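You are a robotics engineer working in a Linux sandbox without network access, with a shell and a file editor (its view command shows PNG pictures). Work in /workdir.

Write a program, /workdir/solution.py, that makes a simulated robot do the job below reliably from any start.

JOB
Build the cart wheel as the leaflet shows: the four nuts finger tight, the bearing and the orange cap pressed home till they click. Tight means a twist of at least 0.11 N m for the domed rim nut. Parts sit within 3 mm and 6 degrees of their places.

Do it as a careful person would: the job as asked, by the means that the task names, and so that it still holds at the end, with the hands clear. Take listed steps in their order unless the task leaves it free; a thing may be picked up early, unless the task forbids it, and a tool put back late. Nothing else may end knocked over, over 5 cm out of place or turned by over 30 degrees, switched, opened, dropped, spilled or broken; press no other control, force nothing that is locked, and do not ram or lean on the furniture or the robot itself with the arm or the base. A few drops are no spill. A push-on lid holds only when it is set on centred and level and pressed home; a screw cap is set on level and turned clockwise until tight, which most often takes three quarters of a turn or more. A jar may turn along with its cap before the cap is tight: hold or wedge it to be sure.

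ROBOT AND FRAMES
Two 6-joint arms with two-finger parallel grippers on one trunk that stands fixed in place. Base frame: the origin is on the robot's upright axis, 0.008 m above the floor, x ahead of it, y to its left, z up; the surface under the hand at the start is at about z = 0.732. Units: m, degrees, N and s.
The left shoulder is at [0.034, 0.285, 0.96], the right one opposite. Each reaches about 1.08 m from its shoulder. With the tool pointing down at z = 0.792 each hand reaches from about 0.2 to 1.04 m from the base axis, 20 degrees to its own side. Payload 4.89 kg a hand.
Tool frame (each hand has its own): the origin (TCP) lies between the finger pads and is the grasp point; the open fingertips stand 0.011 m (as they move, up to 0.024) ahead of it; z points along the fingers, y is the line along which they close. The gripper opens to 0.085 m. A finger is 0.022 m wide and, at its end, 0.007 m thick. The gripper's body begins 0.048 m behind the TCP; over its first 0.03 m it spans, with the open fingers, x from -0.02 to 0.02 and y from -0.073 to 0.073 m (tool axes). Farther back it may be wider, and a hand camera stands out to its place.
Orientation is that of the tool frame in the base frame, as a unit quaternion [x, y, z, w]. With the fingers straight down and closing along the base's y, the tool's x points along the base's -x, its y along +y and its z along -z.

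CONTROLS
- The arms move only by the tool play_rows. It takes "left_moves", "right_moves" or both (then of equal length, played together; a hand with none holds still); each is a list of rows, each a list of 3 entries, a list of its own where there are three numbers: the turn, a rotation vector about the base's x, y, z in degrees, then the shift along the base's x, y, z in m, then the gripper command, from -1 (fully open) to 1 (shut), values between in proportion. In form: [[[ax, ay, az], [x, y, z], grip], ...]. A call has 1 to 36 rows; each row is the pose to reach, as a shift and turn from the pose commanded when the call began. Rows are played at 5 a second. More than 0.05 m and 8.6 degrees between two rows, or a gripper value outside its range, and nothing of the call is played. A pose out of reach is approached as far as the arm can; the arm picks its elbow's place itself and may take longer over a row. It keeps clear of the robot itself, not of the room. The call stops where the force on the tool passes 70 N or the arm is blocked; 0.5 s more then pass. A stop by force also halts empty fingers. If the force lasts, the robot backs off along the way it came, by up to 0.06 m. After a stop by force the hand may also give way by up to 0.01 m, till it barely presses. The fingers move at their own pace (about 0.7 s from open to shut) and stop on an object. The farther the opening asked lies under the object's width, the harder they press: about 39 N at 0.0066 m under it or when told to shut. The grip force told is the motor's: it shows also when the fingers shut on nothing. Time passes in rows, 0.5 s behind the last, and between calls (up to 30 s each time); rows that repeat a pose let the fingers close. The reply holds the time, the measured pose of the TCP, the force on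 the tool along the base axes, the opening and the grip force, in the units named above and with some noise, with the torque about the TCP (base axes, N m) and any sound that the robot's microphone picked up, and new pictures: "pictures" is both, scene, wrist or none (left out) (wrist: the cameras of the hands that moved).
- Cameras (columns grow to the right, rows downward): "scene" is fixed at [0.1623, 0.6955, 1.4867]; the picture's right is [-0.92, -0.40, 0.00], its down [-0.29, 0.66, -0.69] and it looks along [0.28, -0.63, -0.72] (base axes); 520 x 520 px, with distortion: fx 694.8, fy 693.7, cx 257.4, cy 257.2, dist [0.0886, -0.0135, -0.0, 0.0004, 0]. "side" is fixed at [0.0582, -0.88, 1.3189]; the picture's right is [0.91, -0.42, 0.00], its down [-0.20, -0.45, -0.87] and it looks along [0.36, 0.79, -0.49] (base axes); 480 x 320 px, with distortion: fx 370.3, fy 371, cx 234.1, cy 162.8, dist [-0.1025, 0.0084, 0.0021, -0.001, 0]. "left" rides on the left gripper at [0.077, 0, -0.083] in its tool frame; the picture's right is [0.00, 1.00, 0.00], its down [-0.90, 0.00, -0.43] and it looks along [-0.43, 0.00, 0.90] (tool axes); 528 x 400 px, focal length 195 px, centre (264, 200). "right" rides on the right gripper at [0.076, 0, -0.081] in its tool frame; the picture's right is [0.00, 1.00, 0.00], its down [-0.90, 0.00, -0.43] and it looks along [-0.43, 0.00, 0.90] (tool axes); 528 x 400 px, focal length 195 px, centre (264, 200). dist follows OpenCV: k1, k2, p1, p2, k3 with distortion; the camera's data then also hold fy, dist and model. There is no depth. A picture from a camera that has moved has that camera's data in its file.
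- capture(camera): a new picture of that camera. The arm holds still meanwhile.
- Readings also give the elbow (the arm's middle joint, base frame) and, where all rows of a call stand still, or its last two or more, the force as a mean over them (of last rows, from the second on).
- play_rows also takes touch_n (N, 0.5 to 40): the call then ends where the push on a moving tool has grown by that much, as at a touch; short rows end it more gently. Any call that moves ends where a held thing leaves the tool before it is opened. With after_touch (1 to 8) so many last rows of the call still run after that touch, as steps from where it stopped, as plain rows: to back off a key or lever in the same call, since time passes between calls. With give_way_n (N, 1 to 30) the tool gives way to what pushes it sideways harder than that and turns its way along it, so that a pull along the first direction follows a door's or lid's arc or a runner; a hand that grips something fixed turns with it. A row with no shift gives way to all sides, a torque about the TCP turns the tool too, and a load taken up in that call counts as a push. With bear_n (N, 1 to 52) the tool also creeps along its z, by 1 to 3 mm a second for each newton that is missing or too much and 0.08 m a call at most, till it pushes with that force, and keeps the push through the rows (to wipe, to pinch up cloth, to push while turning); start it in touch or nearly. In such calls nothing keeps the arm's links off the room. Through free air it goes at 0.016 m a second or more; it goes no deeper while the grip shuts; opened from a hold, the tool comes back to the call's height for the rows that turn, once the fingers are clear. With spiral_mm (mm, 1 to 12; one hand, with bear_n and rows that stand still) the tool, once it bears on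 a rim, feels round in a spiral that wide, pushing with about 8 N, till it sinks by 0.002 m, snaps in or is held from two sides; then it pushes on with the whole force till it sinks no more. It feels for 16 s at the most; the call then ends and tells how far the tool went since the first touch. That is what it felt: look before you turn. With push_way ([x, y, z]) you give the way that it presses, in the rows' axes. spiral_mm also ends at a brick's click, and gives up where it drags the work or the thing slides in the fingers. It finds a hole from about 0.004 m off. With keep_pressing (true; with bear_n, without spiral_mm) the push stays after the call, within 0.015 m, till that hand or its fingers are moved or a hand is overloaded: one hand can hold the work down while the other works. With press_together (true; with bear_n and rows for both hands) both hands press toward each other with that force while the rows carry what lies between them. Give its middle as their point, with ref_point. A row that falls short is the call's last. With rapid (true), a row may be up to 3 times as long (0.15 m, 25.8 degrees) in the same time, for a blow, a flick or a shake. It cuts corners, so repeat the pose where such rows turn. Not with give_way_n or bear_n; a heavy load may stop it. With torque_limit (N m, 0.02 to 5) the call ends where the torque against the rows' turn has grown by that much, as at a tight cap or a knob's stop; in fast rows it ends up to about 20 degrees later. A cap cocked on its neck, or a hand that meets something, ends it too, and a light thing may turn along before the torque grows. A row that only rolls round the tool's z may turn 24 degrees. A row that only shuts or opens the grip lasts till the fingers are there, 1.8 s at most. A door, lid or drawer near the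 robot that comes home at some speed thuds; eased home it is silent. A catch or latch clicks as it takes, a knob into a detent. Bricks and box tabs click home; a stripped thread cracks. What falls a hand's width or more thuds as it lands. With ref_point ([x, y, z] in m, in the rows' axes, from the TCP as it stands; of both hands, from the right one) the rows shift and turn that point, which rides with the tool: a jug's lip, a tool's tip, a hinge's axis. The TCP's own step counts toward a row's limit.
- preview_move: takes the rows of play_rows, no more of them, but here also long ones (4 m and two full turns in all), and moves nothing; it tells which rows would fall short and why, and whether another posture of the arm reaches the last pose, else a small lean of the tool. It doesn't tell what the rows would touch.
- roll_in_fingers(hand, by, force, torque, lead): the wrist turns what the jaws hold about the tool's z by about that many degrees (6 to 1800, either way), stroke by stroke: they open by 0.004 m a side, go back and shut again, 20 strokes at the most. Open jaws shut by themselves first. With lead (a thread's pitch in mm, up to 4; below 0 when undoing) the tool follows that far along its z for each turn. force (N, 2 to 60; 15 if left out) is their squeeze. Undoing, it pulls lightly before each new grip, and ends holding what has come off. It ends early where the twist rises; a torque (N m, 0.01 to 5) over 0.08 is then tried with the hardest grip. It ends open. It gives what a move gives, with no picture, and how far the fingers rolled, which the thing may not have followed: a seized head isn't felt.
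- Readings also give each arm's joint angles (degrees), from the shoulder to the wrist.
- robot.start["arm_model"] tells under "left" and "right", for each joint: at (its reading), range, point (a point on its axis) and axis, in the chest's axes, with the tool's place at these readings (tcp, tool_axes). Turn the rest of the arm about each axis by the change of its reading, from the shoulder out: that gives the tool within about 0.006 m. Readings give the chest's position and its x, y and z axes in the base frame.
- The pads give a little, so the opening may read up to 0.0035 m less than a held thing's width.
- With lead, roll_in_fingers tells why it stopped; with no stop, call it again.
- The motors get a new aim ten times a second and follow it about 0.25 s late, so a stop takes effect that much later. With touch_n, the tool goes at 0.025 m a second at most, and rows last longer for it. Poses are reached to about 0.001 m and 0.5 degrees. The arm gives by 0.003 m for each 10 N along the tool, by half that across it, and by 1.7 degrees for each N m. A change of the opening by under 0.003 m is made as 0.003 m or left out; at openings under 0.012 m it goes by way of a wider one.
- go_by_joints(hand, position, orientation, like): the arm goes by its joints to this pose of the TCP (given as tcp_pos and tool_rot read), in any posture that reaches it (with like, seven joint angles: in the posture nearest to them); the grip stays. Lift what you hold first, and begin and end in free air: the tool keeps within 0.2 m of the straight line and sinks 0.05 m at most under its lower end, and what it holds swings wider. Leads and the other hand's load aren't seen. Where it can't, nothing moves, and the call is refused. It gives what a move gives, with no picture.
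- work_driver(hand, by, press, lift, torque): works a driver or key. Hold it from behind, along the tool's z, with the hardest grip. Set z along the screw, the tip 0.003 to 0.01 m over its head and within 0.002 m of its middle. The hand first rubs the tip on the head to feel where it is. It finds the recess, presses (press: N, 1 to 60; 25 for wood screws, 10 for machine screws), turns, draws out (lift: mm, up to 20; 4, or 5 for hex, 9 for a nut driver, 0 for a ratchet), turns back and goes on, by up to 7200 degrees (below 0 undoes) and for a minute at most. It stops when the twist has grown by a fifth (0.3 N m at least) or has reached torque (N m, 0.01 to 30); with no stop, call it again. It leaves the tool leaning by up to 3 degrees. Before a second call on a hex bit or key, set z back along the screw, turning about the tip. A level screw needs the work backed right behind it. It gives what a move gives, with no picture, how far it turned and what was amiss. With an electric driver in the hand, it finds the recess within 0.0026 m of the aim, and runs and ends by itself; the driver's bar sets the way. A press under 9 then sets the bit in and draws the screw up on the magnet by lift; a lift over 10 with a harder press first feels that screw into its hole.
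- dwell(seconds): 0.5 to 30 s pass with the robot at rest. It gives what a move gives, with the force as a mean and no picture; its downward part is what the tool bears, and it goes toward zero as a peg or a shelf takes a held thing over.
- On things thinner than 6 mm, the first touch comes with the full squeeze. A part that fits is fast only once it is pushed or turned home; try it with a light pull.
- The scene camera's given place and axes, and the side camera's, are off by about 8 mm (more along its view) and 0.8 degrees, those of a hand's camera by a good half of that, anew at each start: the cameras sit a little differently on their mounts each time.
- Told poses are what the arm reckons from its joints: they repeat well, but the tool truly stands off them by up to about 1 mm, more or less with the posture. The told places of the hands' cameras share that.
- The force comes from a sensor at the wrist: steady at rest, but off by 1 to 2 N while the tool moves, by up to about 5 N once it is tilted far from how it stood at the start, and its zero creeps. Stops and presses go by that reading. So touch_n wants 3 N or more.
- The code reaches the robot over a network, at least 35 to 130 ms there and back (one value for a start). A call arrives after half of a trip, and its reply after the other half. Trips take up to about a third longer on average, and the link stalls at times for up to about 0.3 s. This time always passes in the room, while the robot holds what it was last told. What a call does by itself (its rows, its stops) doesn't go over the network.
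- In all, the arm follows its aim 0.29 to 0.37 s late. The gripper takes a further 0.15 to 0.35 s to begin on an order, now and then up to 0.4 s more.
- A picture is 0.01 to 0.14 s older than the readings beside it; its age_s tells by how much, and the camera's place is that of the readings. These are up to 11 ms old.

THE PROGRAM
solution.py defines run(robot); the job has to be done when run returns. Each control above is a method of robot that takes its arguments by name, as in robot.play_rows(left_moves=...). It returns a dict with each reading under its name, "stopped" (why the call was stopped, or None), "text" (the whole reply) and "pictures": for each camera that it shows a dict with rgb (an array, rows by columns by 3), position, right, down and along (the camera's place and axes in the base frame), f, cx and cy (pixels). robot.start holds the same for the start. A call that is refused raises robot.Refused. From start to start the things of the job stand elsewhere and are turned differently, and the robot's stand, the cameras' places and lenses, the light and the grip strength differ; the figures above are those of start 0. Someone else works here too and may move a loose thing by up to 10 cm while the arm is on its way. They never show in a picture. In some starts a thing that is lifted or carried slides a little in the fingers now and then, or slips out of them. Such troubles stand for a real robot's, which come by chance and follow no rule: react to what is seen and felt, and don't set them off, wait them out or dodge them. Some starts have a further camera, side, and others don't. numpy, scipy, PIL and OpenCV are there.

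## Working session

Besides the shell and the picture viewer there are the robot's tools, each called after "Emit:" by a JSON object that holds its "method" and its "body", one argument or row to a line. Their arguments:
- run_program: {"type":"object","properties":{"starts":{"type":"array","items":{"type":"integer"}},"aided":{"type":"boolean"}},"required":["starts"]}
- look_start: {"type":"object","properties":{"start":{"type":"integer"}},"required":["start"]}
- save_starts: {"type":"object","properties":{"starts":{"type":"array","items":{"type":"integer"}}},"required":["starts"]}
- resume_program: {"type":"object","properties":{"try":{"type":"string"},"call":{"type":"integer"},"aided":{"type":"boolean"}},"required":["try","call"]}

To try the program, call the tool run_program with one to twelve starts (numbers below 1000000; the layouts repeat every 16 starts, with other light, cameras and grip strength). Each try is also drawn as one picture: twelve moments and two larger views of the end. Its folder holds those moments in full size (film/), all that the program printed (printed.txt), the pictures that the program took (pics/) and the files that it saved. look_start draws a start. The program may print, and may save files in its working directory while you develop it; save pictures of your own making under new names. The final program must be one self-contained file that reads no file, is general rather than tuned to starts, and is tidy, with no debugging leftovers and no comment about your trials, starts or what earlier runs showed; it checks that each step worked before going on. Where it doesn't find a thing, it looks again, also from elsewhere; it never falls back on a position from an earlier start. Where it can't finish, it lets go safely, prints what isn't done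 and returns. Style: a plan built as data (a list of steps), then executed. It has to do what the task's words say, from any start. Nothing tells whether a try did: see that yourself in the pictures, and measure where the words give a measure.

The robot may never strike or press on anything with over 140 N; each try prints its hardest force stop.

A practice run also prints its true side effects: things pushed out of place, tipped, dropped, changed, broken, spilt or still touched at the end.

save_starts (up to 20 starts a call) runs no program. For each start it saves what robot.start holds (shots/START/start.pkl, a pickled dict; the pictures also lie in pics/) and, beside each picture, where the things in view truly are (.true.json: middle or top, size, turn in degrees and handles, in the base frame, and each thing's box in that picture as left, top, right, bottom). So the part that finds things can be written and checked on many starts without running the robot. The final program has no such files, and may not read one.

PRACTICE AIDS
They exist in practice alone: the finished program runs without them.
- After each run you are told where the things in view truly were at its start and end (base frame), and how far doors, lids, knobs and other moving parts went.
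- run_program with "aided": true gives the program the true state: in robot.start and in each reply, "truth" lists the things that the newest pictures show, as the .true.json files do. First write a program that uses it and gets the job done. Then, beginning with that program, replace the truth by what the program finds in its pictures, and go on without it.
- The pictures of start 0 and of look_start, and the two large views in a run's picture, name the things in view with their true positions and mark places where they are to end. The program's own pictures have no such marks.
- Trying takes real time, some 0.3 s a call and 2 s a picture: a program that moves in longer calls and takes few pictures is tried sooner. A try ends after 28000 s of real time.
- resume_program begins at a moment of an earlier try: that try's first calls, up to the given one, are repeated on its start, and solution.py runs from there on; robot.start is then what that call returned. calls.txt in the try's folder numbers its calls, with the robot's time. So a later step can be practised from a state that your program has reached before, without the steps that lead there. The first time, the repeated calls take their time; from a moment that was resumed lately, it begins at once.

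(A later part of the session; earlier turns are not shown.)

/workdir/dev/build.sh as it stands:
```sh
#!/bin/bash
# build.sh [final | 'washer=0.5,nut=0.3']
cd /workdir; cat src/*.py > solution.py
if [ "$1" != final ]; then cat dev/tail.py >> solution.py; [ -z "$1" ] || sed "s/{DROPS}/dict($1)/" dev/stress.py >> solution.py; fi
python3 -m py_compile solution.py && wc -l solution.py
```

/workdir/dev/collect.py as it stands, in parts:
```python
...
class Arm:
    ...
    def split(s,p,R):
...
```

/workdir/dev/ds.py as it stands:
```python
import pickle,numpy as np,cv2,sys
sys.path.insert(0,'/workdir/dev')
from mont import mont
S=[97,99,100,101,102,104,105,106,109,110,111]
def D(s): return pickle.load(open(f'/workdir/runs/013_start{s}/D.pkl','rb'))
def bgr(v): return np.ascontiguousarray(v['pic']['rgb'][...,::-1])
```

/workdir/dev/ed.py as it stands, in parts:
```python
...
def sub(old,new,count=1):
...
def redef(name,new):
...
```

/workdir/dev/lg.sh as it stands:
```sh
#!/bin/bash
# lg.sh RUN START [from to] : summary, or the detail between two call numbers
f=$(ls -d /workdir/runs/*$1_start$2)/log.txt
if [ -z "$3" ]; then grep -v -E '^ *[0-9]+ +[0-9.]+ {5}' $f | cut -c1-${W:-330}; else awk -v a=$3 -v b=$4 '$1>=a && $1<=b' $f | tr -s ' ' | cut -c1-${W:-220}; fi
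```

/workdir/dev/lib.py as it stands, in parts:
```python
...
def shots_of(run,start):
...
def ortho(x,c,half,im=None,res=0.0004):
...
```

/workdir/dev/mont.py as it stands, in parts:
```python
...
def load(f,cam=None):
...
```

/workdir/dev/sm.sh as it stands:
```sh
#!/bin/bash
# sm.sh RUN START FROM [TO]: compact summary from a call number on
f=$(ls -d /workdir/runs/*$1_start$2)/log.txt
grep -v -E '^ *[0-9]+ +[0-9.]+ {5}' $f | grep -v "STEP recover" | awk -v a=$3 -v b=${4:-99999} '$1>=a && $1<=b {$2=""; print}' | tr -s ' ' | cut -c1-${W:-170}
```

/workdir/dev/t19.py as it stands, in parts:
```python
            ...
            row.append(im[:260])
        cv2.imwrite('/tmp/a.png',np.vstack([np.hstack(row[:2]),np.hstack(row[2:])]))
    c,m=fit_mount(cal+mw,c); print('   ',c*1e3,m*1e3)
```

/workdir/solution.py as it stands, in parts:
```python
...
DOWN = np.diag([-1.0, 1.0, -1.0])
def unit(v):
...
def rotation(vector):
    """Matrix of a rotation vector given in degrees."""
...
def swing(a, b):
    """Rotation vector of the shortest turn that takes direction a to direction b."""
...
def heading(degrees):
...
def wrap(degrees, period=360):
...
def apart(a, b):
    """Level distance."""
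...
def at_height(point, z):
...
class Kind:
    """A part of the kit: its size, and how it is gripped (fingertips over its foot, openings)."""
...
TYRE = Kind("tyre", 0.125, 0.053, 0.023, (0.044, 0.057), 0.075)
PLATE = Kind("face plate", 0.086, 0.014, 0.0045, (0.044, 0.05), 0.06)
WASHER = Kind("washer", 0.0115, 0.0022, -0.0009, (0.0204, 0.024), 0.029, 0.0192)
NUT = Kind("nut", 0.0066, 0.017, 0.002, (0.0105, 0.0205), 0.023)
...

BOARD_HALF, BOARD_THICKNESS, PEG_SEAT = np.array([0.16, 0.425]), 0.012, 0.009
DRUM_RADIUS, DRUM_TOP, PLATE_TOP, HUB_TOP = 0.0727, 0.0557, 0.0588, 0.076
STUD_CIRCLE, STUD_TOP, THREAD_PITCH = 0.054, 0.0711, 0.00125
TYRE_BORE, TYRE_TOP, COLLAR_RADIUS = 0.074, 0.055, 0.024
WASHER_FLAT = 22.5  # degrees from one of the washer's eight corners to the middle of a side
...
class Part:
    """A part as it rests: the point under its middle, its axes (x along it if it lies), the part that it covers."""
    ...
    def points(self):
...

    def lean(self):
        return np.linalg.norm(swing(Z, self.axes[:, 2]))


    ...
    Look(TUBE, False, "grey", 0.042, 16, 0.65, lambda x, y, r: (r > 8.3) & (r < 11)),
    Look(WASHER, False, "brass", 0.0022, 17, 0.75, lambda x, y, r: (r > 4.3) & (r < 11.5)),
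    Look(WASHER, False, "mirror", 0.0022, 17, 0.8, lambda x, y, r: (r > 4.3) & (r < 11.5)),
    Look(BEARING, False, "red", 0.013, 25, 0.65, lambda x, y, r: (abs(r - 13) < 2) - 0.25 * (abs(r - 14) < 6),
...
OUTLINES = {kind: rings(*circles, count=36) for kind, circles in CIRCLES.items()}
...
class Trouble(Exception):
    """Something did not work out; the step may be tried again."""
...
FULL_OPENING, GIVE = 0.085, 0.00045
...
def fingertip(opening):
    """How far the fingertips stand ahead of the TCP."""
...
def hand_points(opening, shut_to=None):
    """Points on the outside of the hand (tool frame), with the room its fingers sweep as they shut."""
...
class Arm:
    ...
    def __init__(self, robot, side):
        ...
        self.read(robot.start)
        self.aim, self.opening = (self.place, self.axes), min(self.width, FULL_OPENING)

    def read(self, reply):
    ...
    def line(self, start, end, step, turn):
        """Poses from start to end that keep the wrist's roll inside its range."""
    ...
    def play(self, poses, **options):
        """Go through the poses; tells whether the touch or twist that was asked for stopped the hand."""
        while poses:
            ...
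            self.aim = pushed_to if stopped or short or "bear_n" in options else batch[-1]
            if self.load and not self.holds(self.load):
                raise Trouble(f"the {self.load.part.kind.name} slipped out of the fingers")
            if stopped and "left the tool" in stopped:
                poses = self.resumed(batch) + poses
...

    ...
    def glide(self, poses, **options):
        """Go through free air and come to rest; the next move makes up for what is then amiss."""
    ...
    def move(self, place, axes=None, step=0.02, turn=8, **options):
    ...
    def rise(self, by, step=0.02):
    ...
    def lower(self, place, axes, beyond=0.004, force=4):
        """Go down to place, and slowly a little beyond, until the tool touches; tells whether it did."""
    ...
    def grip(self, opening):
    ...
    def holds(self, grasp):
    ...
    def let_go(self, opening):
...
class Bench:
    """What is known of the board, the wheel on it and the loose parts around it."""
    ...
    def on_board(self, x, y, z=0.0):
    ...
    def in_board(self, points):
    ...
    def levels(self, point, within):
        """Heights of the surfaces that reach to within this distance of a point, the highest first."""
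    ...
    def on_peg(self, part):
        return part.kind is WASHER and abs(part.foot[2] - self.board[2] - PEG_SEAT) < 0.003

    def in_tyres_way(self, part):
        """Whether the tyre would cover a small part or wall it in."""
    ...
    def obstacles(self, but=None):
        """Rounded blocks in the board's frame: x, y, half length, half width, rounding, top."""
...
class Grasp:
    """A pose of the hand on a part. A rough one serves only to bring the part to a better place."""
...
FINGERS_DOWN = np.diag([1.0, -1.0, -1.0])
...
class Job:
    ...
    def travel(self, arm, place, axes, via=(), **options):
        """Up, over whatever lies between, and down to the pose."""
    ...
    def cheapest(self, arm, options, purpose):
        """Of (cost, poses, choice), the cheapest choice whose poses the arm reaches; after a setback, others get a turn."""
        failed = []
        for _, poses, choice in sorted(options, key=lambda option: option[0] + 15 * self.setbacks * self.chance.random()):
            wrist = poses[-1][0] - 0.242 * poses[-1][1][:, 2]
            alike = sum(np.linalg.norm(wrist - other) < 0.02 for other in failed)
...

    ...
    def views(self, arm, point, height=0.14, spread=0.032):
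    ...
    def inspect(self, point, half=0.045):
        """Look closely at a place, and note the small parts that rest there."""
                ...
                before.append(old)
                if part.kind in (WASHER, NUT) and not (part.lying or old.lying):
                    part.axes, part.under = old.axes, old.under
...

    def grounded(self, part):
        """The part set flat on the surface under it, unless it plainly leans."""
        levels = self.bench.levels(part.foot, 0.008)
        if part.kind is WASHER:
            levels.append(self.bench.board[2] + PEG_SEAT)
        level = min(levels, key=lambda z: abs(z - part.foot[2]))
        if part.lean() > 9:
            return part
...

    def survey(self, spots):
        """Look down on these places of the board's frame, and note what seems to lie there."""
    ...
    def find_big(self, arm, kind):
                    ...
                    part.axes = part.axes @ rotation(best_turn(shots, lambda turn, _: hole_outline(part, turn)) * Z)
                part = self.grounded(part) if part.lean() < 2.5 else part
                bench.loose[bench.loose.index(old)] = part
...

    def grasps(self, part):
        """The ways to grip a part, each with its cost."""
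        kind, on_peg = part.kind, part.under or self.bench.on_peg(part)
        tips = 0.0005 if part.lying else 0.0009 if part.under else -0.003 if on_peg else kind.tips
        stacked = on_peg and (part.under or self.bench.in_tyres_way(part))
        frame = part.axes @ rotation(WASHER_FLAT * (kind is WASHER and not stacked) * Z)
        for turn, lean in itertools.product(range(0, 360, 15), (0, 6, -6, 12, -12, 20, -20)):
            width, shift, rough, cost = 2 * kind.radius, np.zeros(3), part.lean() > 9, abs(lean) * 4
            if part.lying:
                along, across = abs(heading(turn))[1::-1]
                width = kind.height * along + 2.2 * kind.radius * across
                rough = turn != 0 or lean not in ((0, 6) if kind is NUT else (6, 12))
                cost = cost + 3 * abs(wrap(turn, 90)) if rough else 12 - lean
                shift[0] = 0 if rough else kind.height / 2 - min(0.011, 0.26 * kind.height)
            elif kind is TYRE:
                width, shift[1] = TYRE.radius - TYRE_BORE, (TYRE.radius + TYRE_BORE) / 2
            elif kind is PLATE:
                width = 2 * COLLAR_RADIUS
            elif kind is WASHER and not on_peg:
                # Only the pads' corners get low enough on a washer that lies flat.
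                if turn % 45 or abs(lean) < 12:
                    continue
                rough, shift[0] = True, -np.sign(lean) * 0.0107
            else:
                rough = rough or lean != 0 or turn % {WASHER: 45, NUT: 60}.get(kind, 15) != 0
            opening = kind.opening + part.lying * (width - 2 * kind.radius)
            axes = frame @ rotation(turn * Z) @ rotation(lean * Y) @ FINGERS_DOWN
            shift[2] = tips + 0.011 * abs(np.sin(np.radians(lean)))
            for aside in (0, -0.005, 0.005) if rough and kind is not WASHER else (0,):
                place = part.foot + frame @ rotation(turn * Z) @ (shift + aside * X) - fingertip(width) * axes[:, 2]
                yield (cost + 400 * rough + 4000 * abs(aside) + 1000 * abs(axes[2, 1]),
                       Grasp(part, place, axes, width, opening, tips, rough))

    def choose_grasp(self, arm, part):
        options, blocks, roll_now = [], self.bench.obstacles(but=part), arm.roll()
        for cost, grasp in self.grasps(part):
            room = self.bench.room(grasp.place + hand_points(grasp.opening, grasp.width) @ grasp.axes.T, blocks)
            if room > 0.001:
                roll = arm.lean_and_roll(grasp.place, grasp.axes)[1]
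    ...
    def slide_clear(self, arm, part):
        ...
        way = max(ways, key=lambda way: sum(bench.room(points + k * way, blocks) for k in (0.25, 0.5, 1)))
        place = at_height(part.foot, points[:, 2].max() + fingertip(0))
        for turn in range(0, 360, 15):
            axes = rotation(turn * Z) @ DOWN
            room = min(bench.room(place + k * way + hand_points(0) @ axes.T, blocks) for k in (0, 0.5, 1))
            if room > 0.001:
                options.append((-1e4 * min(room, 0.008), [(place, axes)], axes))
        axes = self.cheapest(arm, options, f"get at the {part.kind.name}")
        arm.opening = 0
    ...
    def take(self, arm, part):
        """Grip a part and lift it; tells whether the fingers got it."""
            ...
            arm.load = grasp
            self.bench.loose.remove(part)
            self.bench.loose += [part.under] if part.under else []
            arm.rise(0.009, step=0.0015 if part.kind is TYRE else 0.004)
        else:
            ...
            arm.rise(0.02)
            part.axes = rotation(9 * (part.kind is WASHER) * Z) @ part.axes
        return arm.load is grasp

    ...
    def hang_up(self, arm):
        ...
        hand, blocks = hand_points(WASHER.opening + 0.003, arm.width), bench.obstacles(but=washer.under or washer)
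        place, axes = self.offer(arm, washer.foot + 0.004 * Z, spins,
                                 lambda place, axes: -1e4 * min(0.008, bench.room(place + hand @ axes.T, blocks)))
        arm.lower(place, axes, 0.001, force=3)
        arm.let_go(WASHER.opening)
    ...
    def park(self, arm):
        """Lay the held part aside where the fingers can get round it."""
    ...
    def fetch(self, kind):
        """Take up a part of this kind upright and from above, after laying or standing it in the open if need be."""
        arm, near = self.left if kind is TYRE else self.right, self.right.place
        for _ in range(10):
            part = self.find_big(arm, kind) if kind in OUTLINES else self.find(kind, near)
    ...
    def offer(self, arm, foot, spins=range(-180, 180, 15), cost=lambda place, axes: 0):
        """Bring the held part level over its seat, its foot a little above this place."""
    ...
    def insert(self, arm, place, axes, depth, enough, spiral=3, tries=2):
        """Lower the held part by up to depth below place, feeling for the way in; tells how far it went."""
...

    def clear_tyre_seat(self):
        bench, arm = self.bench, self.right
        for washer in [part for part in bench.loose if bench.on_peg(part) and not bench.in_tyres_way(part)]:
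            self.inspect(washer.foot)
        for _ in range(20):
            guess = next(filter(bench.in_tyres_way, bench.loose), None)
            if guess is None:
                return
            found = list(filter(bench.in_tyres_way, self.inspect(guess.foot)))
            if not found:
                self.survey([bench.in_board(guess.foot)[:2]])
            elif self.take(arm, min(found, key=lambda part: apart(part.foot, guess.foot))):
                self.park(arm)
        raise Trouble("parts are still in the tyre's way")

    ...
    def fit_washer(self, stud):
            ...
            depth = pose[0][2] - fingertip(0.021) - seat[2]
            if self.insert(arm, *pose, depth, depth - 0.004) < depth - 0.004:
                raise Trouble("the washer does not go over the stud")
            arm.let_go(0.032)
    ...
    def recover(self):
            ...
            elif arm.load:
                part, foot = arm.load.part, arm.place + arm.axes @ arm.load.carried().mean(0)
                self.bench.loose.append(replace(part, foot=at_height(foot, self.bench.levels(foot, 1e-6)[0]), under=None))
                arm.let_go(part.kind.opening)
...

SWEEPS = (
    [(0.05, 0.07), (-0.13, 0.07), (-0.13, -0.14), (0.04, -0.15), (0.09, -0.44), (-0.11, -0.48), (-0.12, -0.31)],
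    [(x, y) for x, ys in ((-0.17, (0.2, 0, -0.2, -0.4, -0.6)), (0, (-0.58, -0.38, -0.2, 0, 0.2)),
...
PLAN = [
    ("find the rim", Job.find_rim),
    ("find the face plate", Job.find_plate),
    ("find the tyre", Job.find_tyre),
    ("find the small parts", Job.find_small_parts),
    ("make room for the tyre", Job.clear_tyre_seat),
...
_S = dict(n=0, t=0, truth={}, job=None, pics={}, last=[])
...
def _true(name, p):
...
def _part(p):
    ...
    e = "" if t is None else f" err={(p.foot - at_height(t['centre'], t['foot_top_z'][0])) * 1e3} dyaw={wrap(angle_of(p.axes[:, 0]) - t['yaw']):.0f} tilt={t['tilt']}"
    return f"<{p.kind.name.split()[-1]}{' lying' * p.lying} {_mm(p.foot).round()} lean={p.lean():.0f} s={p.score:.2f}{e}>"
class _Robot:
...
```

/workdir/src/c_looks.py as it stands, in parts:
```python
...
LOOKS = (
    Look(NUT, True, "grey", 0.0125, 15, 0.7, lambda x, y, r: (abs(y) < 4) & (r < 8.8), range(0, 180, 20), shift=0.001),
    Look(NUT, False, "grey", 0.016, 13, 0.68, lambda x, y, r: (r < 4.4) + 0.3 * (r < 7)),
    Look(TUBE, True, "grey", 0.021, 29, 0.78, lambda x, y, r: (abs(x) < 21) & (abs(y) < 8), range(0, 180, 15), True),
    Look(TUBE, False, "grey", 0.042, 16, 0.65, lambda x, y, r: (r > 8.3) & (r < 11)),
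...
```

```bash
cd /workdir && python3 dev/jumps.py 026,027,028,029,030,031,032 | awk 'NF>1' | cut -c1-230; grep -h "passed its limit" runs/032_start123/log.txt | cut -c100-400; for n in 177 220 263; do W=150 dev/lg.sh 032 126 $n $n | head -1; done; W=190 dev/sm.sh 032 129 315 327; W=200 dev/lg.sh 032 129 326 326 | head -3
```

```text
026/112 136wash+3s(0,1,-3) 254wash+3s(0,-1,-4)
026/114 153wash+3s(0,0,-4)
026/118 45clea+3s(0,0,-4)
030/112 389nut+7s(0,0,-3) 413nut+4s(-1,1,-5) 429nut+7s(0,0,-2)
030/122 127plat+4s(0,0,3)
031/126 120tyre+5s(0,0,3)
031/127 114tyre+5s(0,0,3) 590cap+4s(0,0,-5)
-9.3] tilt=6 the force on the tool passed its limit a 
 177 273.1 play<glide r 1 [-128.9 -81.6 49.2] F [ 0. 0. -1.] Tz=0.0 w=19.8/0 held[-0.8 0.8 13.4] tilt=0 
 220 334.6 play<glide r 1 [-38.7 36.7 119.8] F [-0. 0. -0.] Tz=0.0 w=19.8/0 held[-55.9 -0.1 43.2] tilt=0 
 263 393.3 play<glide r 16 [-134.4 105.8 63.6] F [ 0. 0. -0.] Tz=0.04 w=20.1/0 held[-18.2 4.5 28.7] tilt=38 the held thing left the tool; the comman 
322 feel_height 61.1
322 STEP fit_washer 2
326 inspect <washer [-129. 44. 9.] lean=0 s=0.85 err=[-0.6 0.4 1. ] dyaw=84 tilt=0>
326 TROUBLE fit_washer the right hand finds no way to get at the washer
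326 STEP fit_washer 2
 326 468.6 play<glide r 4 [-107.1 -33.4 96.1] F [-0. -0. 1.] Tz=0.02 w=13.6/0 PIC
 326 468.6 inspect <washer [-129. 44. 9.] lean=0 s=0.85 err=[-0.6 0.4 1. ] dyaw=84 tilt=0>
 326 468.6 TROUBLE fit_washer the right hand finds no way to get at the washer
```

```bash
cd /workdir/dev && cat > exp6.py <<'E'

def exp(self):
    arm, bench = self.right, self.bench
    def truth(p): return np.array(_true("washer", p)["centre"])
    y = 0.105
    self.views(arm, bench.on_board(-0.128, y), 0.2, 0)
    c = truth(bench.on_board(-0.128, y)); yaw = _true("washer", c)["yaw"]
    R = rotation(wrap(yaw + 22.5, 45) * Z) @ DOWN
    part = Part(WASHER, at_height(c, bench.board[2] + PEG_SEAT), rotation(yaw * Z)); bench.loose.append(part)
    self.take(arm, part)
    spot = bench.on_board(-0.125, 0.155)
    self.travel(arm, spot + 0.036 * Z, R); arm.lower(spot + 0.024 * Z, R); arm.let_go(0.028); arm.rise(0.008)
    rng = np.random.default_rng(int(c[0] * 1e3 + c[2] * 1e6)); res = open("res.txt", "w", buffering=1)
    for k in range(130):
      try:
        lean, press, dx, off, shut = rng.choice([20, 30, 45]), rng.choice([-0.4, 0, 0.9]), rng.choice([-1.5, 0, 1.5]), rng.choice([0, 7, 15, 22.5]), rng.choice([19.2, 20.2])
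        c = truth(spot); yaw = _true("washer", c)["yaw"]
        T = rotation((wrap(yaw + off * rng.choice([-1, 1]), 45)) * Z)
        R = T @ DOWN @ rotation(-lean * Y)
        if R[2, 0] < 0: R = T @ DOWN @ rotation(lean * Y)
        R = rotation(135 * Z) @ R
        corner = min((np.array([s * 0.011, 0, fingertip(0.022)]) for s in (-1, 1)), key=lambda q: (R @ q)[2])
        shift = -R @ corner + dx / 1000 * unit((R @ (corner * X)) * [1, 1, 0])
        p = at_height(c, bench.board[2]) + shift; arm.opening = 0.028
        arm.glide(arm.line(arm.aim, (p + 0.014 * Z, R), 0.02, 10)); arm.glide([(p + 0.014 * Z, R)]); arm.lower(p, R); a = f"{(arm.place[2]-p[2])*1e3:.1f} "; p = arm.place
        if press: arm.rise(-press / 1000)
        arm.grip(shut / 1000); a += f"{arm.width*1e3:.1f} {(arm.place[2]-p[2])*1e3:.1f} "
        arm.rise(0.009, step=0.003)
        q = arm.aim[0]; arm.play([(q + d, R) for d in (0.02 * Z, -0.03 * X + 0.02 * Z, -0.06 * X + 0.02 * Z, -0.03 * X + 0.02 * Z, 0.02 * Z)[:1] + (0.04 * Z, 0.06 * Z, 0.03 * Z, 0.0 * Z) * 6])
        a += f"{arm.width*1e3:.1f}"; ok = truth(spot)[2] > bench.board[2] + 0.004
        print(lean, press, dx, off, shut, int(ok), _true('washer', spot)['tilt'], a, f"{apart(truth(spot), c)*1e3:.0f}", file=res)
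        if ok: arm.move(spot + shift + 0.01 * Z); arm.move(spot + shift + 0.002 * Z)
        arm.grip(0.028); arm.rise(0.012)
      except Trouble as t:
        print("T", lean, press, t, file=res); arm.grip(0.028); arm.rise(0.012)
Job.exp = exp
PLAN[2:] = [("exp", Job.exp)]
TRIES = 1
E
./build.sh; cat exp6.py >> ../solution.py; ls ../runs/*/res.txt
```

```text
1550 solution.py
../runs/028_start101/res.txt
../runs/028_start118/res.txt
../runs/028_start97/res.txt
../runs/028_start99/res.txt
../runs/029_start101/res.txt
../runs/029_start97/res.txt
../runs/029_start99/res.txt
```

Emit:
{"method": "run_program", "body": {
  "starts": [97,126],
  "aided": true
}}

```text
start 97: the program ran to its end; ended at 2042 s after 1121 calls; force stops 0; side effects: none; picture: runs/033_start97/film.png
truly, at the start (base frame, m): flat-free tyre middle [0.527, 0.362, 0.774], turned 14.0 degrees; rim face plate middle [0.603, -0.207, 0.755], turned -64.0 degrees; bearing spacer tube middle [0.434, -0.446, 0.746], turned 8.0 degrees; rim washer middle [0.38, 0.122, 0.758], turned -84.0 degrees; rim washer middle [0.386, 0.061, 0.758], turned -84.0 degrees; rim washer middle [0.392, -0.001, 0.758], turned -84.0 degrees; rim washer middle [0.398, -0.063, 0.758], turned -84.0 degrees; wheel bearing middle [0.665, -0.395, 0.749], turned 7.0 degrees; hub dust cap middle [0.512, -0.458, 0.742], turned 66.0 degrees; domed rim nut middle [0.377, -0.324, 0.742], turned 100.0 degrees; domed rim nut middle [0.401, -0.218, 0.754], turned 78.0 degrees; domed rim nut middle [0.453, -0.098, 0.754], turned -13.0 degrees; domed rim nut middle [0.41, -0.373, 0.754], turned 138.0 degrees; wheel rim middle [0.518, 0.03, 0.786], turned -84.0 degrees; cart wheel kit board middle [0.518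, 0.03, 0.752], turned -84.0 degrees; cart wheel leaflet middle [0.825, 0.156, 0.869], turned -83.0 degrees
truly, at the end (base frame, m): flat-free tyre middle [0.527, 0.362, 0.774], turned 14.0 degrees; rim face plate middle [0.604, -0.207, 0.755], turned -64.0 degrees; bearing spacer tube middle [0.434, -0.446, 0.746], turned 8.0 degrees; rim washer middle [0.378, 0.172, 0.749], turned -7.0 degrees; rim washer middle [0.386, 0.061, 0.758], turned -84.0 degrees; rim washer middle [0.392, -0.001, 0.758], turned -84.0 degrees; rim washer middle [0.398, -0.063, 0.758], turned -84.0 degrees; wheel bearing middle [0.665, -0.396, 0.749], turned 7.0 degrees; hub dust cap middle [0.512, -0.458, 0.742], turned 66.0 degrees; domed rim nut middle [0.377, -0.324, 0.742], turned 100.0 degrees; domed rim nut middle [0.401, -0.218, 0.754], turned 78.0 degrees; domed rim nut middle [0.453, -0.098, 0.754], turned -13.0 degrees; domed rim nut middle [0.41, -0.373, 0.754], turned 138.0 degrees; wheel rim middle [0.518, 0.031, 0.786], turned -84.0 degrees; cart wheel kit board middle [0.518, 0.031, 0.752], turned -84.0 degrees; kingpin cap middle [0.464, 0.171, 0.39], turned -84.0 degrees
The wheel is built.

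start 126: the program ran to its end; ended at 1993 s after 1130 calls; force stops 4, the hardest at 70 N; side effects: none; picture: runs/033_start126/film.png
truly, at the start (base frame, m): flat-free tyre middle [0.496, 0.259, 0.774], turned 14.0 degrees; rim face plate middle [0.672, -0.257, 0.754], turned -64.0 degrees; bearing spacer tube middle [0.552, -0.489, 0.756], turned 169.0 degrees; rim washer middle [0.444, 0.069, 0.757], turned -84.0 degrees; rim washer middle [0.451, 0.008, 0.757], turned -84.0 degrees; rim washer middle [0.458, -0.054, 0.757], turned -84.0 degrees; rim washer middle [0.465, -0.115, 0.757], turned -84.0 degrees; wheel bearing middle [0.647, -0.413, 0.754], turned -94.0 degrees; hub dust cap middle [0.519, -0.281, 0.753], turned 104.0 degrees; domed rim nut middle [0.527, -0.164, 0.754], turned 125.0 degrees; domed rim nut middle [0.541, -0.34, 0.754], turned 105.0 degrees; domed rim nut middle [0.483, -0.233, 0.756], turned -58.0 degrees; domed rim nut middle [0.466, -0.398, 0.754], turned -33.0 degrees; wheel rim middle [0.583, -0.021, 0.785], turned -84.0 degrees; cart wheel kit board middle [0.583, -0.021, 0.751], turned -84.0 degrees; cart wheel leaflet middle [0.903, 0.054, 0.868], turned -73.0 degrees
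truly, at the end (base frame, m): flat-free tyre middle [0.496, 0.268, 0.774], turned 12.0 degrees; rim face plate middle [0.671, -0.254, 0.754], turned -64.0 degrees; bearing spacer tube middle [0.552, -0.489, 0.756], turned 169.0 degrees; rim washer middle [0.442, 0.123, 0.748], turned -129.0 degrees; rim washer middle [0.451, 0.011, 0.757], turned -84.0 degrees; rim washer middle [0.458, -0.051, 0.757], turned -84.0 degrees; rim washer middle [0.464, -0.112, 0.757], turned -84.0 degrees; wheel bearing middle [0.646, -0.41, 0.754], turned -94.0 degrees; hub dust cap middle [0.518, -0.278, 0.753], turned 104.0 degrees; domed rim nut middle [0.527, -0.162, 0.754], turned 125.0 degrees; domed rim nut middle [0.54, -0.337, 0.754], turned 105.0 degrees; domed rim nut middle [0.483, -0.23, 0.756], turned -58.0 degrees; domed rim nut middle [0.465, -0.395, 0.754], turned -33.0 degrees; wheel rim middle [0.583, -0.018, 0.785], turned -84.0 degrees; cart wheel kit board middle [0.583, -0.018, 0.751], turned -84.0 degrees
The wheel is built.
```

```bash
cd /workdir && cat > dev/res2.py <<'E'
import sys,numpy as np,glob
for f in sorted(glob.glob(f'/workdir/runs/{sys.argv[1]}_start*/res.txt')):
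    L=[l.split() for l in open(f)]; print(f,[' '.join(l)[:40] for l in L if l[0]=='T'][:5])
    A=np.array([[float(x) for x in l] for l in L if l[0]!='T'])
    for lean in np.unique(A[:,0]):
        B=A[A[:,0]==lean]
        print(lean,'touch %.1f'%np.median(B[:,7]),*[n+':'+' '.join(f"{v:g}={int(B[B[:,j]==v,5].sum())}/{(B[:,j]==v).sum()}" for v in np.unique(B[:,j])) for j,n in ((1,'press'),(2,'dx'),(3,'off'),(4,'shut'))],sep=' | ')
E
python3 dev/res2.py 033; grep "^45" runs/033_start97/res.txt | sort -k4,4n -k2,2n | cut -d' ' -f2- | paste - - | head -24
```

```text
/workdir/runs/033_start126/res.txt ['T 45 0.9 the right hand fell short of it', 'T 30 -0.4 stopped in row 4 (right hand):', 'T 45 0.9 stopped in row 4 (right hand): ', 'T 45 0.0 stopped in row 4 (right hand): ', 'T 45 0.9 the right hand fell short of it']
20.0 | touch 9.9 | press:-0.4=0/14 0=0/16 0.9=0/16 | dx:-1.5=0/20 0=0/12 1.5=0/14 | off:0=0/10 7=0/11 15=0/9 22.5=0/16 | shut:19.2=0/27 20.2=0/19
30.0 | touch 13.8 | press:-0.4=0/12 0=0/10 0.9=0/16 | dx:-1.5=0/8 0=0/19 1.5=0/11 | off:0=0/8 7=0/11 15=0/6 22.5=0/13 | shut:19.2=0/18 20.2=0/20
45.0 | touch 20.6 | press:-0.4=0/12 0=0/17 0.9=0/11 | dx:-1.5=0/13 0=0/17 1.5=0/10 | off:0=0/10 7=0/13 15=0/13 22.5=0/4 | shut:19.2=0/23 20.2=0/17
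/workdir/runs/033_start97/res.txt ['T 45 0.9 the right hand fell short of it', 'T 45 0.0 the right hand fell short of it', 'T 45 0.9 the right hand fell short of it', 'T 45 0.9 the right hand fell short of it', 'T 45 0.0 the right hand fell short of it']
20.0 | touch -0.5 | press:-0.4=3/17 0=2/12 0.9=6/12 | dx:-1.5=3/13 0=5/14 1.5=3/14 | off:0=0/12 7=0/5 15=1/13 22.5=10/11 | shut:19.2=3/18 20.2=8/23
30.0 | touch -0.5 | press:-0.4=3/13 0=2/11 0.9=5/14 | dx:-1.5=3/12 0=4/15 1.5=3/11 | off:0=0/5 7=0/10 15=1/11 22.5=9/12 | shut:19.2=2/18 20.2=8/20
45.0 | touch -0.4 | press:-0.4=3/6 0=5/10 0.9=5/9 | dx:-1.5=5/9 0=4/6 1.5=4/10 | off:0=0/4 7=0/6 15=7/9 22.5=6/6 | shut:19.2=4/11 20.2=9/14
-0.4 1.5 0.0 19.2 0 0 -0.4 19.6 0.3 19.6 9	0.0 -1.5 0.0 19.2 0 0 -0.5 22.8 0.3 19.6 4
0.0 -1.5 0.0 20.2 0 0 -0.5 20.4 0.4 20.0 3	0.9 1.5 0.0 20.2 0 0 -0.4 20.0 0.4 21.2 2
-0.4 -1.5 7.0 20.2 0 0 -0.7 20.0 2.0 20.0 1	-0.4 1.5 7.0 20.2 0 0 -0.3 20.0 0.3 20.0 0
0.0 1.5 7.0 19.2 0 0 -0.4 18.8 0.3 18.8 2	0.9 -1.5 7.0 20.2 0 0 -0.4 17.2 2.1 20.8 1
0.9 0.0 7.0 19.2 0 0 -0.4 18.8 0.4 17.6 5	0.9 0.0 7.0 19.2 0 0 -0.5 21.6 0.2 18.8 3
-0.4 1.5 15.0 20.2 1 0 -0.3 20.8 0.3 20.8 0	0.0 -1.5 15.0 20.2 1 0 -0.3 21.2 0.2 21.2 1
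0.0 -1.5 15.0 20.2 1 0 -0.4 21.6 0.2 21.6 0	0.0 1.5 15.0 19.2 0 0 -0.4 18.8 0.3 18.8 11
0.0 1.5 15.0 19.2 0 0 -0.5 19.2 0.5 19.2 6	0.0 1.5 15.0 19.2 1 0 -0.3 21.2 0.3 21.2 0
0.9 0.0 15.0 20.2 1 0 -0.3 21.2 0.0 21.2 1	0.9 0.0 15.0 20.2 1 0 -0.4 21.2 0.2 21.2 0
0.9 0.0 15.0 20.2 1 0 -0.4 21.2 0.3 21.2 1	-0.4 -1.5 22.5 20.2 1 0 -0.3 21.2 0.3 21.2 0
-0.4 1.5 22.5 20.2 1 0 -0.4 21.2 0.3 21.2 0	0.0 -1.5 22.5 19.2 1 0 -0.5 21.2 0.3 21.2 0
0.0 -1.5 22.5 19.2 1 0 -0.6 21.2 0.4 21.2 0	0.9 0.0 22.5 20.2 1 1 -0.4 21.2 0.2 21.2 0
0.9 1.5 22.5 19.2 1 0 -0.3 21.2 0.2 21.2 0	
```

```bash
cd /workdir/dev && awk '$6==1{print $5,$11,$12}' ../runs/029_*/res.txt | sort | uniq -c | awk '{printf "%s x %s %s/%s; ",$1,$2,$3,$4}'; echo;  awk '$6==0 && $11>20.3{print $5,$11,$12}' ../runs/029_*/res.txt | sort | uniq -c | awk '{printf "%s x %s %s/%s; ",$1,$2,$3,$4}'; echo; cat > t21.py <<'E'
from lib import *
LK=[replace(l,may_lean=True) for l in LOOKS if l.kind is WASHER]
rows=[]
for s,kk in ((123,(74,75,76)),(123,(70,71,72)),(128,None),(128,-1)):
    G=shots_of('032',s)
    if kk is None: n=[int(l.split()[0]) for l in open(f'/workdir/runs/032_start{s}/log.txt') if ' inspect' in l and int(l.split()[0])>78][0]; kk=(n-2,n-1,n)
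    if kk==-1: n=[int(l.split()[0]) for l in open(f'/workdir/runs/032_start{s}/log.txt') if ' inspect <wa' in l and int(l.split()[0])>300][0]; kk=(n-2,n-1,n)
    S=[G(k) for k in kk]
    for t in S[1].truth:
        if 'washer' in t['name'] and 8<t['tilt']<172:
            c=np.array(t['centre']); zb=S[0].b[0][2]; print(s,kk,(c-S[0].b[0])*1e3,t['tilt'])
            for l in LK:
                for p in spot(S,l,at_height(c,zb+0.004),0.012):
                    q=refine(S,l,p); print('  ',l.cue,round(p.score,2),round(q.score,2),(q.foot+0.0011*q.axes[:,2]-c)*1e3,round(q.lean()))
            rows.append(np.hstack([ortho(x,c,0.03,res=0.0003) for x in S]))
cv2.imwrite('/tmp/a.png',np.vstack(rows))
E
python3 t21.py
```

```text
1 x 0.0 20.8/7; 1 x 0.0 20.9/11; 3 x 0.0 21.1/0; 2 x 0.0 21.1/1; 1 x 0.0 21.2/0; 1 x 0.0 21.2/3; 3 x 0.0 21.2/4; 3 x 0.0 21.2/8; 3 x 0.0 21.2/9; 1 x 0.0 21.6/1; 1 x 0.5 21.2/0; 2 x 0.5 21.2/1; 1 x 0.5 21.2/11; 4 x 0.5 21.2/2; 1 x 0.5 21.2/3; 4 x 0.5 21.2/8; 1 x 0.5 21.2/9; 1 x 0.5 22.8/1; 1 x 0.5 22.8/2; 1 x 1.0 20.8/12; 1 x 1.0 20.8/9; 2 x 1.0 20.9/4; 1 x 1.0 21.1/0; 3 x 1.0 21.1/1; 2 x 1.0 21.1/10; 1 x 1.0 21.1/3; 2 x 1.0 21.1/4; 2 x 1.0 21.2/0; 4 x 1.0 21.2/1; 4 x 1.0 21.2/2; 1 x 1.0 21.2/3; 2 x 1.0 21.2/8; 1 x 1.0 22.0/0; 2 x 1.5 20.8/8; 1 x 1.5 20.9/11; 1 x 1.5 20.9/3; 1 x 1.5 20.9/4; 1 x 1.5 21.1/1; 2 x 1.5 21.1/2; 2 x 1.5 21.1/4; 2 x 1.5 21.2/0; 3 x 1.5 21.2/1; 1 x 1.5 21.2/10; 1 x 1.5 21.2/2; 1 x 1.5 21.2/3; 1 x 1.5 21.2/4; 2 x 1.5 21.2/5; 1 x 1.5 21.2/8; 1 x 1.5 21.6/0; 1 x 1.5 21.6/1; 
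2 x 0.0 20.8/0; 3 x 0.0 21.1/0; 3 x 0.0 21.2/0; 6 x 0.0 21.6/0; 9 x 0.0 22.0/0; 5 x 0.0 22.1/0; 6 x 0.0 22.3/0; 1 x 0.0 22.4/0; 5 x 0.0 22.5/0; 12 x 0.0 22.8/0; 6 x 0.0 22.9/0; 6 x 0.0 23.1/0; 4 x 0.0 23.2/0; 6 x 0.0 23.3/0; 6 x 0.0 23.5/0; 4 x 0.0 23.6/0; 2 x 0.0 23.9/0; 3 x 0.0 24.0/0; 2 x 0.5 20.4/0; 4 x 0.5 20.8/0; 1 x 0.5 20.9/0; 3 x 0.5 21.1/0; 6 x 0.5 21.2/0; 10 x 0.5 21.6/0; 10 x 0.5 22.0/0; 16 x 0.5 22.1/0; 10 x 0.5 22.3/0; 8 x 0.5 22.4/0; 4 x 0.5 22.5/0; 9 x 0.5 22.8/0; 4 x 0.5 22.9/0; 6 x 0.5 23.1/0; 2 x 0.5 23.2/0; 3 x 0.5 23.3/0; 1 x 0.5 23.5/0; 1 x 0.5 23.6/0; 1 x 1.0 20.4/0; 6 x 1.0 20.8/0; 6 x 1.0 21.1/0; 14 x 1.0 21.2/0; 33 x 1.0 21.6/0; 5 x 1.0 22.0/0; 14 x 1.0 22.1/0; 1 x 1.0 22.3/0; 6 x 1.0 22.4/0; 2 x 1.0 22.5/0; 8 x 1.0 22.8/0; 3 x 1.0 22.9/0; 1 x 1.0 23.2/0; 6 x 1.5 20.4/0; 14 x 1.5 20.8/0; 6 x 1.5 20.9/0; 6 x 1.5 21.1/0; 12 x 1.5 21.2/0; 16 x 1.5 21.6/0; 4 x 1.5 22.0/0; 2 x 1.5 22.1/0; 
128 (300, 301, 302) [-123.5  113.4    6.6] 30
   brass 0.76 0.92 [-0.5 -0.5 -1.2] 30
   mirror 0.65 0.7 [-0.6 -1.6 -0.3] 23
128 (300, 301, 302) [-119.5  -25.6   10.6] 60
```

View /tmp/a.png

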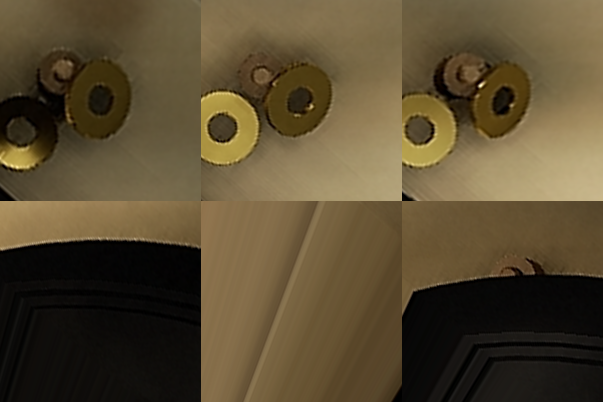

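```bash
cd /workdir/dev && cat > e5.py <<'E'
from ed import *
sub('Kind("washer", 0.0115, 0.0022, -0.0009,','Kind("washer", 0.0115, 0.0022, -0.0002,')
sub('''0.75, lambda x, y, r: (r > 4.3) & (r < 11.5)),''','''0.75, lambda x, y, r: (r > 4.3) & (r < 11.5), may_lean=True),''')
sub('''0.8, lambda x, y, r: (r > 4.3) & (r < 11.5)),''','''0.8, lambda x, y, r: (r > 4.3) & (r < 11.5), may_lean=True),''')
sub('return part.kind is WASHER and abs(part.foot[2] - self.board[2] - PEG_SEAT) < 0.003','return part.kind is WASHER and abs(part.foot[2] - self.board[2] - PEG_SEAT) < 0.003 and not part.leans()')
sub('''    def lean(self):
        return np.linalg.norm(swing(Z, self.axes[:, 2]))
''','''    def leans(self):
        """Whether it is tilted by more than the cameras may be wrong by."""
        return np.linalg.norm(swing(Z, self.axes[:, 2])) > {TYRE: 2.5, PLATE: 2.5, WASHER: 18}.get(self.kind, 9)
''')
sub('if part.lean() > 9:','if part.leans():')
sub('np.zeros(3), part.lean() > 9,','np.zeros(3), part.leans(),')
sub('part = self.grounded(part) if part.lean() < 2.5 else part','part = self.grounded(part)')
sub('lean={p.lean():.0f}','lean={np.linalg.norm(swing(Z, p.axes[:, 2])):.0f}')
sub('''        if part.kind is WASHER:
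            levels.append(''','''        if part.kind is WASHER and abs(self.bench.in_board(part.foot)[0] - PEG_ROW) < 0.006:
            levels.append(''')
sub('''BOARD_HALF, BOARD_THICKNESS, PEG_SEAT = np.array([0.16, 0.425]), 0.012, 0.009
''','''BOARD_HALF, BOARD_THICKNESS, PEG_ROW, PEG_SEAT = np.array([0.16, 0.425]), 0.012, -0.128, 0.009
''')
redef('find','''
    def seek(self, wanted, near, sweeps):
        """The nearest small part that is wanted, as it rests now, or None. Each sweep widens the search."""
        for spots in ([], *sweeps):
            self.survey(spots)
            for guess in self.guesses(lambda part: wanted(part) or spots in SWEEPS and not part.sure,
                                      lambda part: apart(part.foot, near) - wanted(part)):
                found = list(filter(wanted, self.inspect(guess.foot)))
                if found:
                    return min(found, key=lambda part: apart(part.foot, guess.foot))
                if wanted(guess):
                    self.survey([self.bench.in_board(guess.foot)[:2]])
        return None

    def guesses(self, worth_a_look, order):
        """The noted small parts, place by place, including those that get noted meanwhile."""
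        tried = []
        for _ in range(30):
            parts = [part for part in self.bench.loose if part.kind not in OUTLINES and worth_a_look(part)
                     and all(apart(part.foot, place) > 0.012 for place in tried)]
            if parts:
                tried.append(min(parts, key=order).foot)
                yield min(parts, key=order)

    def find(self, kind, near):
        part = self.seek(lambda part: part.kind is kind, near, ([tuple(self.bench.in_board(near)[:2])], *SWEEPS))
        if part is None:
            raise Trouble(f"no {kind.name} is to be seen")
        return part
''')
redef('clear_tyre_seat','''
    def clear_tyre_seat(self):
        """Move aside what the tyre would cover, so that it can be taken later."""
        bench, arm = self.bench, self.right
        for peg in sorted(bench.pegs, key=lambda peg: peg[1]):
            self.inspect(peg)
        for _ in range(20):
            part = self.seek(bench.in_tyres_way, arm.place, [ROUND_THE_RIM])
            if part is None:
                return
            if self.take(arm, part):
                self.inspect(self.park(arm))
        raise Trouble("parts are still in the tyre's way")
''')
sub('''SWEEPS = (
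    [(0.05, 0.07), (-0.13, 0.07), (-0.13, -0.14), (0.04, -0.15), (0.09, -0.44),''','''ROUND_THE_RIM = [(0.05, 0.07), (-0.13, 0.07), (-0.13, -0.14), (0.04, -0.15)]
SWEEPS = (
    [*ROUND_THE_RIM, (0.09, -0.44),''')
redef('grasps','''
    def grasps(self, part):
        """The ways to grip a part, each with its cost."""
        kind, raised = part.kind, part.under or self.bench.on_peg(part)
        tips = 0.0005 if part.lying else 0.0009 if part.under else kind.tips
        if kind is WASHER and not part.under and (raised or part.leans()):
            tips = -0.003
        by_corners = raised and (part.under or self.bench.in_tyres_way(part))
        frame = part.axes @ rotation(WASHER_FLAT * (kind is WASHER and not by_corners) * Z)
        for turn, lean in itertools.product(range(0, 360, 15), (0, 6, -6, 12, -12, 20, -20, 30, -30, 45, -45)):
            width, rough, cost = 2 * kind.radius, part.leans(), abs(lean) * 4
            shift = (tips + 0.011 * abs(np.sin(np.radians(lean)))) * Z
            if part.lying:
                along, across = abs(heading(turn))[1::-1]
                width = kind.height * along + 2.2 * kind.radius * across
                rough = turn != 0 or lean not in ((0, 6) if kind is NUT else (6, 12))
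                cost = cost + 3 * abs(wrap(turn, 90)) if rough else 12 - lean
                shift[0] = 0 if rough else kind.height / 2 - min(0.011, 0.26 * kind.height)
            elif kind is TYRE:
                width, shift[1] = TYRE.radius - TYRE_BORE, (TYRE.radius + TYRE_BORE) / 2
            elif kind is PLATE:
                width = 2 * COLLAR_RADIUS
            elif kind is WASHER and rough:
                shift = tips * Z
            elif kind is WASHER and not raised:
                # Only the pads' corners get low enough on a washer that lies flat.
                if turn % 45 or abs(lean) < 20:
                    continue
                rough, cost, shift[0] = True, 90 - 2 * abs(lean), -np.sign(lean) * 0.011 * np.cos(np.radians(lean))
            else:
                rough = rough or lean != 0 or turn % {WASHER: 45, NUT: 60}.get(kind, 15) != 0
            opening = kind.opening + part.lying * (width - 2 * kind.radius)
            axes = frame @ rotation(turn * Z) @ rotation(lean * Y) @ FINGERS_DOWN
            for aside in (0, -0.004, 0.004, -0.008, 0.008) if rough and kind is not WASHER else (0,):
                place = part.foot + frame @ rotation(turn * Z) @ (shift + aside * X) - fingertip(width) * axes[:, 2]
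                yield (cost + 400 * rough + 1e6 * aside ** 2 + 1000 * abs(axes[2, 1]),
                       Grasp(part, place, axes, width, opening, tips, rough))
''')
sub('''            self.bench.loose.remove(part)
            self.bench.loose += [part.under] if part.under else []
''','''            self.bench.loose = [other for other in [*self.bench.loose, part.under] if other not in (part, None)]
''')
sub('''            part.axes = rotation(9 * (part.kind is WASHER) * Z) @ part.axes
''','''            part.axes, part.under = rotation(10 * (part.kind is WASHER) * Z) @ part.axes, None
''')
sub('if part.kind in (WASHER, NUT) and not (part.lying or old.lying):','if part.kind in (WASHER, NUT) and not any(one.lying or one.leans() for one in (part, old)):')
sub('''        place = at_height(part.foot, points[:, 2].max() + fingertip(0))
        for turn in range(0, 360, 15):
            axes = rotation(turn * Z) @ DOWN
            room = min(bench.room(place + k * way + hand_points(0) @ axes.T, blocks) for k in (0, 0.5, 1))
            if room > 0.001:
                options.append((-1e4 * min(room, 0.008), [(place, axes)], axes))
        axes = self.cheapest(''','''        top, hand = at_height(part.foot, points[:, 2].max() + fingertip(0)), hand_points(0)
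        for turn, ahead in itertools.product(range(0, 360, 15), (0, 0.4, 0.8)):
            place, axes = top + ahead * way, rotation(turn * Z) @ DOWN
            room = min(bench.room(place + k * way + hand @ axes.T, blocks) for k in (0, 0.5, 1))
            if room > 0.001:
                options.append((50 * ahead - 1e4 * min(room, 0.005), [(place, axes)], (place, axes)))
        place, axes = self.cheapest(''')
sub('''            if self.load and not self.holds(self.load):
''','''            if self.load and not self.holds(self.load):
                self.lost_at = batch[max(0, self.reached(batch) - 2)][0]
''')
redef('resumed','''
    def reached(self, poses):
        """At which of the poses a move has ended."""
        return int(np.argmin([np.linalg.norm(place - self.place) + np.linalg.norm(axes - self.axes) / 10
                              for place, axes in poses]))

    def resumed(self, poses):
        """The rest of a move that was cut short because the fingers came off something they had touched."""
        rest = poses[self.reached(poses):]
        return self.line(self.aim, rest[0], 0.02, 8) + rest[1:]
''')
sub('''        self.aim, self.opening = (self.place, self.axes), min(self.width, FULL_OPENING)
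''','''        self.aim, self.opening, self.lost_at = (self.place, self.axes), min(self.width, FULL_OPENING), self.place
''')
sub('arm.load.part, arm.place + arm.axes @','arm.load.part, arm.lost_at + arm.axes @')
sub('''self.bench.loose.append(replace(part, foot=at_height(foot, self.bench.levels(foot, 1e-6)[0]), under=None))''',
    '''self.bench.loose.append(Part(part.kind, at_height(foot, self.bench.levels(foot, 1e-6)[0]), np.eye(3)))''')
sub('''        arm, near = self.left if kind is TYRE else self.right, self.right.place
        for _ in range(10):''','''        arm = self.left if kind is TYRE else self.right
        near = arm.lost_at if self.setbacks else arm.place
        for _ in range(12):''')
sub('''        place, axes = self.offer(arm, washer.foot + 0.004 * Z, spins,
                                 lambda place, axes: -1e4 * min(0.008, bench.room(place + hand @ axes.T, blocks)))
''','''
        def crowding(place, axes):
            room = bench.room(place + hand @ axes.T, blocks)
            return -1e4 * min(0.008, room) if room > 0 else np.inf

        try:
            place, axes = self.offer(arm, washer.foot + 0.004 * Z, spins, crowding)
        except Unreachable:
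            return None
''')
sub('''        for _, poses, choice in sorted(options, key=lambda option: option[0] + 15 * self.setbacks * self.chance.random()):
''','''        options = [option for option in options if option[0] < np.inf]
        for _, poses, choice in sorted(options, key=lambda option: option[0] + 15 * self.setbacks * self.chance.random()):
''')
sub('''            if self.insert(arm, *pose, depth, depth - 0.004) < depth - 0.004:
                raise Trouble("the washer''','''            if self.insert(arm, *pose, depth - 0.005, depth - 0.004) < depth - 0.004:
                raise Trouble("the washer''')
E
python3 e5.py; cat > exp7.py <<'E'

def exp(self):
    arm, bench = self.right, self.bench; res = open("res.txt", "w", buffering=1); rng = np.random.default_rng(1)
    for stud in range(4):
        self.fetch(WASHER); seat = bench.stud(stud) + PLATE_TOP * Z
        place, axes = self.offer(arm, bench.stud(stud) + STUD_TOP * Z, cost=self.across_radius)
        depth = place[2] - fingertip(0.021) - seat[2]
        try:
            for k in range(70):
                mode = "ABC"[k % 3]; p = place + np.append(rng.normal(size=2) * 0.0005, 0); n0 = _S["n"]
                arm.move(p + 0.003 * Z)
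                self.insert(arm, p, axes, depth - (0.005 if mode == "B" else 0), depth - 0.004)
                if k == 0: place = at_height(arm.place, place[2])
                if mode == "C":
                    for _ in range(3): arm.rise(0.003); arm.lower(arm.aim[0] - 0.003 * Z, axes, 0.003, force=3)
                t = _true("washer", arm.place)
                print(stud, mode, _S["n"] - n0, f"{(t['centre'][2] - arm.place[2]) * 1e3:.1f}", t["tilt"], f"{arm.width*1e3:.1f}", file=res)
                if k < 69: arm.rise(0.013)
            arm.let_go(0.032); arm.rise(0.02)
        except Trouble as t:
            print("T", stud, _S["n"], t, file=res); arm.let_go(0.032); arm.rise(0.02)
Job.exp = exp
PLAN[8:] = [("exp", Job.exp)]
TRIES = 2
E
./build.sh; cat exp7.py >> ../solution.py; python3 - <<'E'
import sys,time; sys.path.insert(0,'/workdir/dev')
from lib import *
class A: pass
j=Job.__new__(Job); j.bench=Bench(np.array([.5,0,.75])); p=Part(NUT,np.array([.4,-.3,.75]),np.eye(3),True)
t=time.time(); b=j.bench.obstacles(); n=0
for c,g in j.grasps(p): j.bench.room(g.place+hand_points(g.opening,g.width)@g.axes.T,b); n+=1
print(n,time.time()-t)
E
```

```text
1581 solution.py
1312 1.0008089542388916
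```

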